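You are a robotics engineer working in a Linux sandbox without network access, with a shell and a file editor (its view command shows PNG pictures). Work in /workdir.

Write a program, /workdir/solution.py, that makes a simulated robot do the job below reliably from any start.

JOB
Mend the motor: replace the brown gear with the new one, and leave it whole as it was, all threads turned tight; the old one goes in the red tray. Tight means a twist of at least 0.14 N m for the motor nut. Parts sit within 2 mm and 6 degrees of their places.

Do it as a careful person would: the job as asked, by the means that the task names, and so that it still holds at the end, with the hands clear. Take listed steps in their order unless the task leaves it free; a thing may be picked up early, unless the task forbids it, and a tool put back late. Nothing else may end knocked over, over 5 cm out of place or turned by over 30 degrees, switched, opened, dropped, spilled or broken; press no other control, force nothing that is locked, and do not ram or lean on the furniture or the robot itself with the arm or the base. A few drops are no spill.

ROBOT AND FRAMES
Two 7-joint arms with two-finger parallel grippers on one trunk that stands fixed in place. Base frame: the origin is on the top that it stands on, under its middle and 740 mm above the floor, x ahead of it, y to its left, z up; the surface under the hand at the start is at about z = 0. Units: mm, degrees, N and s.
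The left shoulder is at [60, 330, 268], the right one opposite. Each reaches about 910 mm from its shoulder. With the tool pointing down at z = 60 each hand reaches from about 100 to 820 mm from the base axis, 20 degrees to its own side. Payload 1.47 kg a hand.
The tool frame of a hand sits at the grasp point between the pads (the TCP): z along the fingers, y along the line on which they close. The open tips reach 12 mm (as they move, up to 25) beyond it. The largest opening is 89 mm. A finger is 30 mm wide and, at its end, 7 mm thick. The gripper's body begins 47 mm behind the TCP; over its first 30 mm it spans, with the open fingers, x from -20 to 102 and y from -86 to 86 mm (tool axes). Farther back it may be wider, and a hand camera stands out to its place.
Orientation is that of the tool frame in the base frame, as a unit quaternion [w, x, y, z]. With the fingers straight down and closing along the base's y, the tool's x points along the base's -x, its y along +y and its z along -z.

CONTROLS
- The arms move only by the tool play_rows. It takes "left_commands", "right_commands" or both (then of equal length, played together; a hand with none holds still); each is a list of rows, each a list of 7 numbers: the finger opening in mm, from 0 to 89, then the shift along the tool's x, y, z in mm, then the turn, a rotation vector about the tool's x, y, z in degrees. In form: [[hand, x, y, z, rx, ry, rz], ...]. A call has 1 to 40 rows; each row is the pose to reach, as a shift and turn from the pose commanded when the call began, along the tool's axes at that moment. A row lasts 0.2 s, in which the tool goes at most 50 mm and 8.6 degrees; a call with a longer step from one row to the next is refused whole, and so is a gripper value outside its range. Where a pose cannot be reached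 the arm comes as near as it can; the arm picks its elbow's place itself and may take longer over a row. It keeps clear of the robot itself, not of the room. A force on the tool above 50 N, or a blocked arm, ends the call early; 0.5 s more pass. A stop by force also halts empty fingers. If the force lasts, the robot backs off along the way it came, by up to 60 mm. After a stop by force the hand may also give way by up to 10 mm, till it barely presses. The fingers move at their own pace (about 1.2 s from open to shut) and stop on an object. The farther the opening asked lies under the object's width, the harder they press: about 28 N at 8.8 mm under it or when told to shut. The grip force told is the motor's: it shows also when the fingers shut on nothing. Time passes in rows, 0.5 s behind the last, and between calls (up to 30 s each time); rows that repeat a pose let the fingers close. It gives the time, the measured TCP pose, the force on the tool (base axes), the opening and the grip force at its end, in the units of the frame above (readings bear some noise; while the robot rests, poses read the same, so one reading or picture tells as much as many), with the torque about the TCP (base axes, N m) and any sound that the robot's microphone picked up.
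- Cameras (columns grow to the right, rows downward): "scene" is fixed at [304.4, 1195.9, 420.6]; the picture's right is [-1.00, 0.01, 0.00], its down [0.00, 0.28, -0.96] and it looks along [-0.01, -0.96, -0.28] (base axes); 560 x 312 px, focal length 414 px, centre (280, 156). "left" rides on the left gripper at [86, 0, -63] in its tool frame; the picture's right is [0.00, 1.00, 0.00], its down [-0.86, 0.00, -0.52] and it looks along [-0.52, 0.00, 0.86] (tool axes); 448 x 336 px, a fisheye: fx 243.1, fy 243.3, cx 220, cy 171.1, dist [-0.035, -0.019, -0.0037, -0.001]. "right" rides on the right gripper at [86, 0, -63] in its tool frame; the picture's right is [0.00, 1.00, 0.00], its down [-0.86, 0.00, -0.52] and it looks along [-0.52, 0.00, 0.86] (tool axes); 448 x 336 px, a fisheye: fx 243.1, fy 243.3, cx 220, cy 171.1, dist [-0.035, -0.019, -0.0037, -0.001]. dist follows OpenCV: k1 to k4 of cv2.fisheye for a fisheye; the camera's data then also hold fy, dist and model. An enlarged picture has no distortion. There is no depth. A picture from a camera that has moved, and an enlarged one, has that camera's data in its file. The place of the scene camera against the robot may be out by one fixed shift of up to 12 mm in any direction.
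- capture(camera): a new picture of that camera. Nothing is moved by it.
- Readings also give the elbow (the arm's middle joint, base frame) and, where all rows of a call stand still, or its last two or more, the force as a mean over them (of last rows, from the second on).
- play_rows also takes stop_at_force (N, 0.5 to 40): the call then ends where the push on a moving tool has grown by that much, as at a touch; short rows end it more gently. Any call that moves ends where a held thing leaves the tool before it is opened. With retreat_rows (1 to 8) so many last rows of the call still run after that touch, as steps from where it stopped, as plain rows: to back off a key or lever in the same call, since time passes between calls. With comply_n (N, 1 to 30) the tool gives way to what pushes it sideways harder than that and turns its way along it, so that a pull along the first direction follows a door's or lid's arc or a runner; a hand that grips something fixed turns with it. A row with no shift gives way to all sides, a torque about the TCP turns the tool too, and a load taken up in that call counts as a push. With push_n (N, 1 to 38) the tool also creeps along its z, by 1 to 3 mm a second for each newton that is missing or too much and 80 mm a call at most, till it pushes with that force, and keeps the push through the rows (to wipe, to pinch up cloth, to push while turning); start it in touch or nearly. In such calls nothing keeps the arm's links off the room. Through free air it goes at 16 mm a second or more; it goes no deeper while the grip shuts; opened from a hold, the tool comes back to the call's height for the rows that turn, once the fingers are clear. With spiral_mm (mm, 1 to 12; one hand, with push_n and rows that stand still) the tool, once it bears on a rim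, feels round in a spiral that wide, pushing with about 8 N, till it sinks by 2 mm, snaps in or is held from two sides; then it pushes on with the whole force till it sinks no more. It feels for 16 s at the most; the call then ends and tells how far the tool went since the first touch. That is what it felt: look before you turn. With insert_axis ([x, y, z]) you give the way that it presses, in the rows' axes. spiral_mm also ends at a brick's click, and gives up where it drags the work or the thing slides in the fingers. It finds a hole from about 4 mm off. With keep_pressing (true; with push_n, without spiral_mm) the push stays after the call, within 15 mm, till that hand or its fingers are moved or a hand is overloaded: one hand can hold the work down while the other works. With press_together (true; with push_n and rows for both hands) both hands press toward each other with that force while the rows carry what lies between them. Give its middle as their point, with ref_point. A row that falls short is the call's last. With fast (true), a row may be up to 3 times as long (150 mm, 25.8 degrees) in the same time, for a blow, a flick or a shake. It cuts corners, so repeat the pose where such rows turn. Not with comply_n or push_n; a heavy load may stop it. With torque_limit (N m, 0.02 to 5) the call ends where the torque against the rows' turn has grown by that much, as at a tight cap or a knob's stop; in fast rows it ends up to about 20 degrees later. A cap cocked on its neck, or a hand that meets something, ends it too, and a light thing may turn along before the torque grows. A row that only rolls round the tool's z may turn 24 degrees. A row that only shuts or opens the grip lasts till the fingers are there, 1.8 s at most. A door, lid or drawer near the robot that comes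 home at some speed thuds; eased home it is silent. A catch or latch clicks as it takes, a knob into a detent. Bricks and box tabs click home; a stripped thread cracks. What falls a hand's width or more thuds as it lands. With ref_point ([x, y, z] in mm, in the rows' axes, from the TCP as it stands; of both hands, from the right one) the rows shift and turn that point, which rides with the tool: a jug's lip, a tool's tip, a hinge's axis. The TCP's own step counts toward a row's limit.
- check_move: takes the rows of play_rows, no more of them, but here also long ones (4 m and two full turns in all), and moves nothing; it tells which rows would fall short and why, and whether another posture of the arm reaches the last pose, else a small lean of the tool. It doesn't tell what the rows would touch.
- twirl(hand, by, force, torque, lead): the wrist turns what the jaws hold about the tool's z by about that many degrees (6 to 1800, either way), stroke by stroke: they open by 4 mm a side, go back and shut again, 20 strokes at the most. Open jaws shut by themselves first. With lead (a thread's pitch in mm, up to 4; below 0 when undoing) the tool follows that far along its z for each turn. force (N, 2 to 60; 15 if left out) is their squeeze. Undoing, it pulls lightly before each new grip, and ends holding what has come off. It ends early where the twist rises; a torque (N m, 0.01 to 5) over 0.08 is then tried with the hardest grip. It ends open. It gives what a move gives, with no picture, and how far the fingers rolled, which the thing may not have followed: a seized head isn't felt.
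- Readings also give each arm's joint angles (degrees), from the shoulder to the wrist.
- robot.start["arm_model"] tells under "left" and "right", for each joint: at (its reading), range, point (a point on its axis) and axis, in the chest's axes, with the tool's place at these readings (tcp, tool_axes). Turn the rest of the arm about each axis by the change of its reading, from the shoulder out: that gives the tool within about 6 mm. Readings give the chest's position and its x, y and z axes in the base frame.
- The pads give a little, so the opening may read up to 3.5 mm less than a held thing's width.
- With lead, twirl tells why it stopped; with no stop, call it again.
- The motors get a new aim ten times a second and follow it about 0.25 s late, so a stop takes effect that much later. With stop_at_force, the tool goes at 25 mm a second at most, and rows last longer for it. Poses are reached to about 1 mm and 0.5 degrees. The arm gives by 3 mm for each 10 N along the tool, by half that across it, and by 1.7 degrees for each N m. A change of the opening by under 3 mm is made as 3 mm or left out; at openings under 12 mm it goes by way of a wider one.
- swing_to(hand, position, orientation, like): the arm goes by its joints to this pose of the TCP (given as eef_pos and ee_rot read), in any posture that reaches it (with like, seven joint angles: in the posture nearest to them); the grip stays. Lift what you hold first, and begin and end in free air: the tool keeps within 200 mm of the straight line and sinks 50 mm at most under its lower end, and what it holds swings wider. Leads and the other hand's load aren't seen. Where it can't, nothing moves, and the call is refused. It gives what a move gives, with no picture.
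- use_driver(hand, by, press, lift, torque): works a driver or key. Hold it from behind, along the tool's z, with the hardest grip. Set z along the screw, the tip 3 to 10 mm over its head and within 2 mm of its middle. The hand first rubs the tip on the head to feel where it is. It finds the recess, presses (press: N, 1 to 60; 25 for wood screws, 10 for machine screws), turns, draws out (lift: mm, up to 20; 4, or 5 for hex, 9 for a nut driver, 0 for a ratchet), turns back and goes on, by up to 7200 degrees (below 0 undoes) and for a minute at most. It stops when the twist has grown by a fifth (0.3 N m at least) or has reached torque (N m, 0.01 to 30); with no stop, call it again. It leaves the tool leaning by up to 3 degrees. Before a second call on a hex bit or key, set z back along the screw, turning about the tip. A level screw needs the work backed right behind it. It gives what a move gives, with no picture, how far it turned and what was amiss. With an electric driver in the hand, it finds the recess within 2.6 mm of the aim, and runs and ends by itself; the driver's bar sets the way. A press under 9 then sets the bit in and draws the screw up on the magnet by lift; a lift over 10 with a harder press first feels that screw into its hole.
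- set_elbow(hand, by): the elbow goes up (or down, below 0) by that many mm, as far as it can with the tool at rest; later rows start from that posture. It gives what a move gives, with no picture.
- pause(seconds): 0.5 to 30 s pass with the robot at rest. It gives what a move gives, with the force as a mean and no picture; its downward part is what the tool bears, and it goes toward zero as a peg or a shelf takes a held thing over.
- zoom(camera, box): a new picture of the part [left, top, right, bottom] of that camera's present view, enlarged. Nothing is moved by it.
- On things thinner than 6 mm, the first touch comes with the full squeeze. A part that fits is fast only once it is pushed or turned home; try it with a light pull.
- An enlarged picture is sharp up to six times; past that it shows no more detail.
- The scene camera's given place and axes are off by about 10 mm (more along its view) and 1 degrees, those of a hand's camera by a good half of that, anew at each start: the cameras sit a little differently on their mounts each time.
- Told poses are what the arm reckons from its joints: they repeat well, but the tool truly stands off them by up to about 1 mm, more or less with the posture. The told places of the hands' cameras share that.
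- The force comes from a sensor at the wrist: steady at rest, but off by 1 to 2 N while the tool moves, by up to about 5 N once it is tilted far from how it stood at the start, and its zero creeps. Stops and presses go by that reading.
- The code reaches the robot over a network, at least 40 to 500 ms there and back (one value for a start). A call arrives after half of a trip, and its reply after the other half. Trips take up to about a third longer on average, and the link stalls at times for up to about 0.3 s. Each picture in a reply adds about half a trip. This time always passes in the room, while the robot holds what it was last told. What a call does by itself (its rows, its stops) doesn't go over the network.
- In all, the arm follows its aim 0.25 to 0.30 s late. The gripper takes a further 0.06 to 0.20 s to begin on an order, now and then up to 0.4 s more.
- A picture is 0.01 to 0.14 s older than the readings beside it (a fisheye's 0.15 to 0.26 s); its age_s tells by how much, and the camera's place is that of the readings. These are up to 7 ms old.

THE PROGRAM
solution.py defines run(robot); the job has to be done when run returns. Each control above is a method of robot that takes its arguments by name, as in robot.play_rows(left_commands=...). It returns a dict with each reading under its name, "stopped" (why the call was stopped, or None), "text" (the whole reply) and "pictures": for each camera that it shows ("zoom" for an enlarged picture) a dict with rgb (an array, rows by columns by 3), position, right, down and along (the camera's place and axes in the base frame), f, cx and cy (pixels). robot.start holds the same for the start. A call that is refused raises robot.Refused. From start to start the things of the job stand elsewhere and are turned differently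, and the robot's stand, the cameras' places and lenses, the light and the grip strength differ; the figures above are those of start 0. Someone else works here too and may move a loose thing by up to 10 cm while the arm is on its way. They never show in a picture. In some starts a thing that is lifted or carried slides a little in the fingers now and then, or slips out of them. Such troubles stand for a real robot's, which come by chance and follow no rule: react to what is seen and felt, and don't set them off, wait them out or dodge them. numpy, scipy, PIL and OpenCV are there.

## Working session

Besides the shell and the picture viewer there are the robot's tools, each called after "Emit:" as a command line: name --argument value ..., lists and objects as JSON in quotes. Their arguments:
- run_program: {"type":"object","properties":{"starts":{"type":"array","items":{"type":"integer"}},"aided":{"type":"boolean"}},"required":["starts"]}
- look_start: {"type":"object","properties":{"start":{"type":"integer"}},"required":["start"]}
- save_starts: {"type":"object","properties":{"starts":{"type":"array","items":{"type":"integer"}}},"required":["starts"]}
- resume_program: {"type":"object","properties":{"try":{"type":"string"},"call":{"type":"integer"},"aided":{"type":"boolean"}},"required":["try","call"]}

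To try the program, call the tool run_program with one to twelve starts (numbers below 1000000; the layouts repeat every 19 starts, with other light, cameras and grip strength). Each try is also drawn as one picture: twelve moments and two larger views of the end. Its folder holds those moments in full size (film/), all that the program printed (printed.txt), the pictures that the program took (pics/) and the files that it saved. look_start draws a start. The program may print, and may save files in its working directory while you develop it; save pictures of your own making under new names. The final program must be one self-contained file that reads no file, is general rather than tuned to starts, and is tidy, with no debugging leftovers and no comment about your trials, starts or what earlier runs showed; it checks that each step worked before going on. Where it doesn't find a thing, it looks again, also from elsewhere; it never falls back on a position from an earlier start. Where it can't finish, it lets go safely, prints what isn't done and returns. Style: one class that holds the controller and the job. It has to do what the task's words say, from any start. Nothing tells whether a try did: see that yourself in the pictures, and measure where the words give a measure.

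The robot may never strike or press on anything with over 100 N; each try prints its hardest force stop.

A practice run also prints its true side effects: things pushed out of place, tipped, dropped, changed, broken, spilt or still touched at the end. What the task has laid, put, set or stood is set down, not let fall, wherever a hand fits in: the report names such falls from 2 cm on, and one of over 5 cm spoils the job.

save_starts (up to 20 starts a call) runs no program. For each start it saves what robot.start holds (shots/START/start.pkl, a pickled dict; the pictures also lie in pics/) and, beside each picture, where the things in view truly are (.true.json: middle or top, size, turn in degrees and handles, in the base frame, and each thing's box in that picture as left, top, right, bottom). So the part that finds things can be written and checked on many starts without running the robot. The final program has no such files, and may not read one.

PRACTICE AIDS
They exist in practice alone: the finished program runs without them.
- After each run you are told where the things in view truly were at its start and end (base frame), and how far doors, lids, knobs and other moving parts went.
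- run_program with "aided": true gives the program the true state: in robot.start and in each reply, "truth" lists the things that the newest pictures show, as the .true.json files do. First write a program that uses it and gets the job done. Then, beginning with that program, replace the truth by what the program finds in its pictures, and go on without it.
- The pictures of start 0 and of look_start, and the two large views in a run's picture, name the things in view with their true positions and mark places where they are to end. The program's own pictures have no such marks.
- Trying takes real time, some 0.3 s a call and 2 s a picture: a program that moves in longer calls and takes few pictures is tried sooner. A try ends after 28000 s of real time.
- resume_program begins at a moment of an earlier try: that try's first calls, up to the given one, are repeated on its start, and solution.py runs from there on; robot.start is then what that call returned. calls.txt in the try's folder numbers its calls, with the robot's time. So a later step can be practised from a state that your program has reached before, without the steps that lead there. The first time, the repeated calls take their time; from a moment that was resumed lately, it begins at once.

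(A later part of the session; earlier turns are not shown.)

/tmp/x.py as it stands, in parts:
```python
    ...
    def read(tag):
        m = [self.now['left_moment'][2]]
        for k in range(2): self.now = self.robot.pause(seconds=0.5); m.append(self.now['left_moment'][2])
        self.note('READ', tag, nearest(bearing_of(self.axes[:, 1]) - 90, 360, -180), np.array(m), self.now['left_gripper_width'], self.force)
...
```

View /workdir/runs/063_start342/film.png

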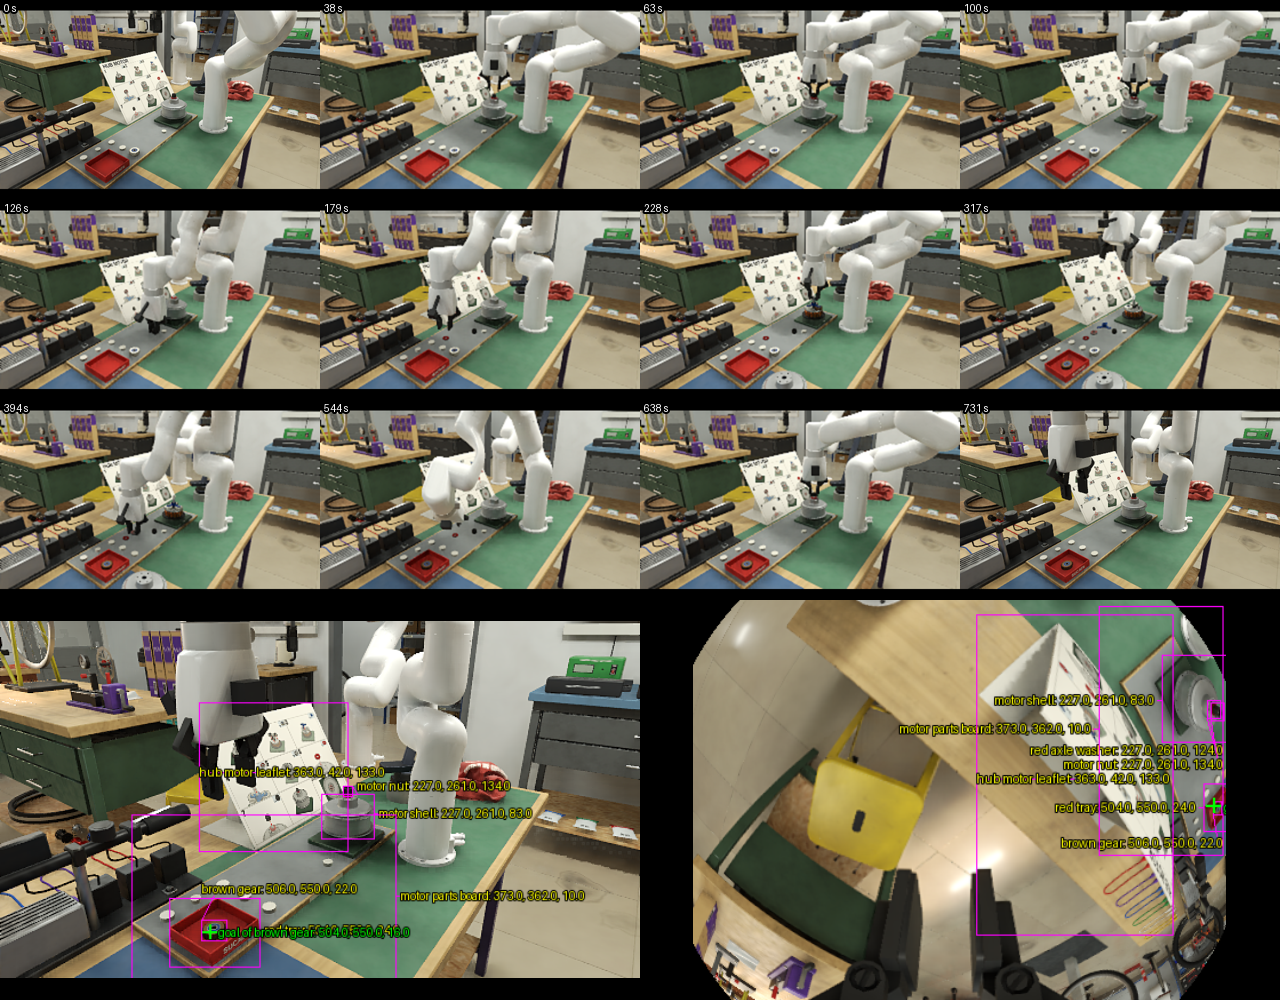

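```bash
cd /workdir && for d in runs/063_*; do cmp -s $d/solution.py solution.py && echo "$d same" || echo "$d DIFFERS"; done; python3 -c "import ast;ast.parse(open('solution.py').read());print('parses')"
```

```text
runs/063_start340 same
runs/063_start341 same
runs/063_start342 same
runs/063_start343 same
runs/063_start344 same
runs/063_start345 same
runs/063_start346 same
runs/063_start347 same
runs/063_start348 same
runs/063_start349 same
parses
```

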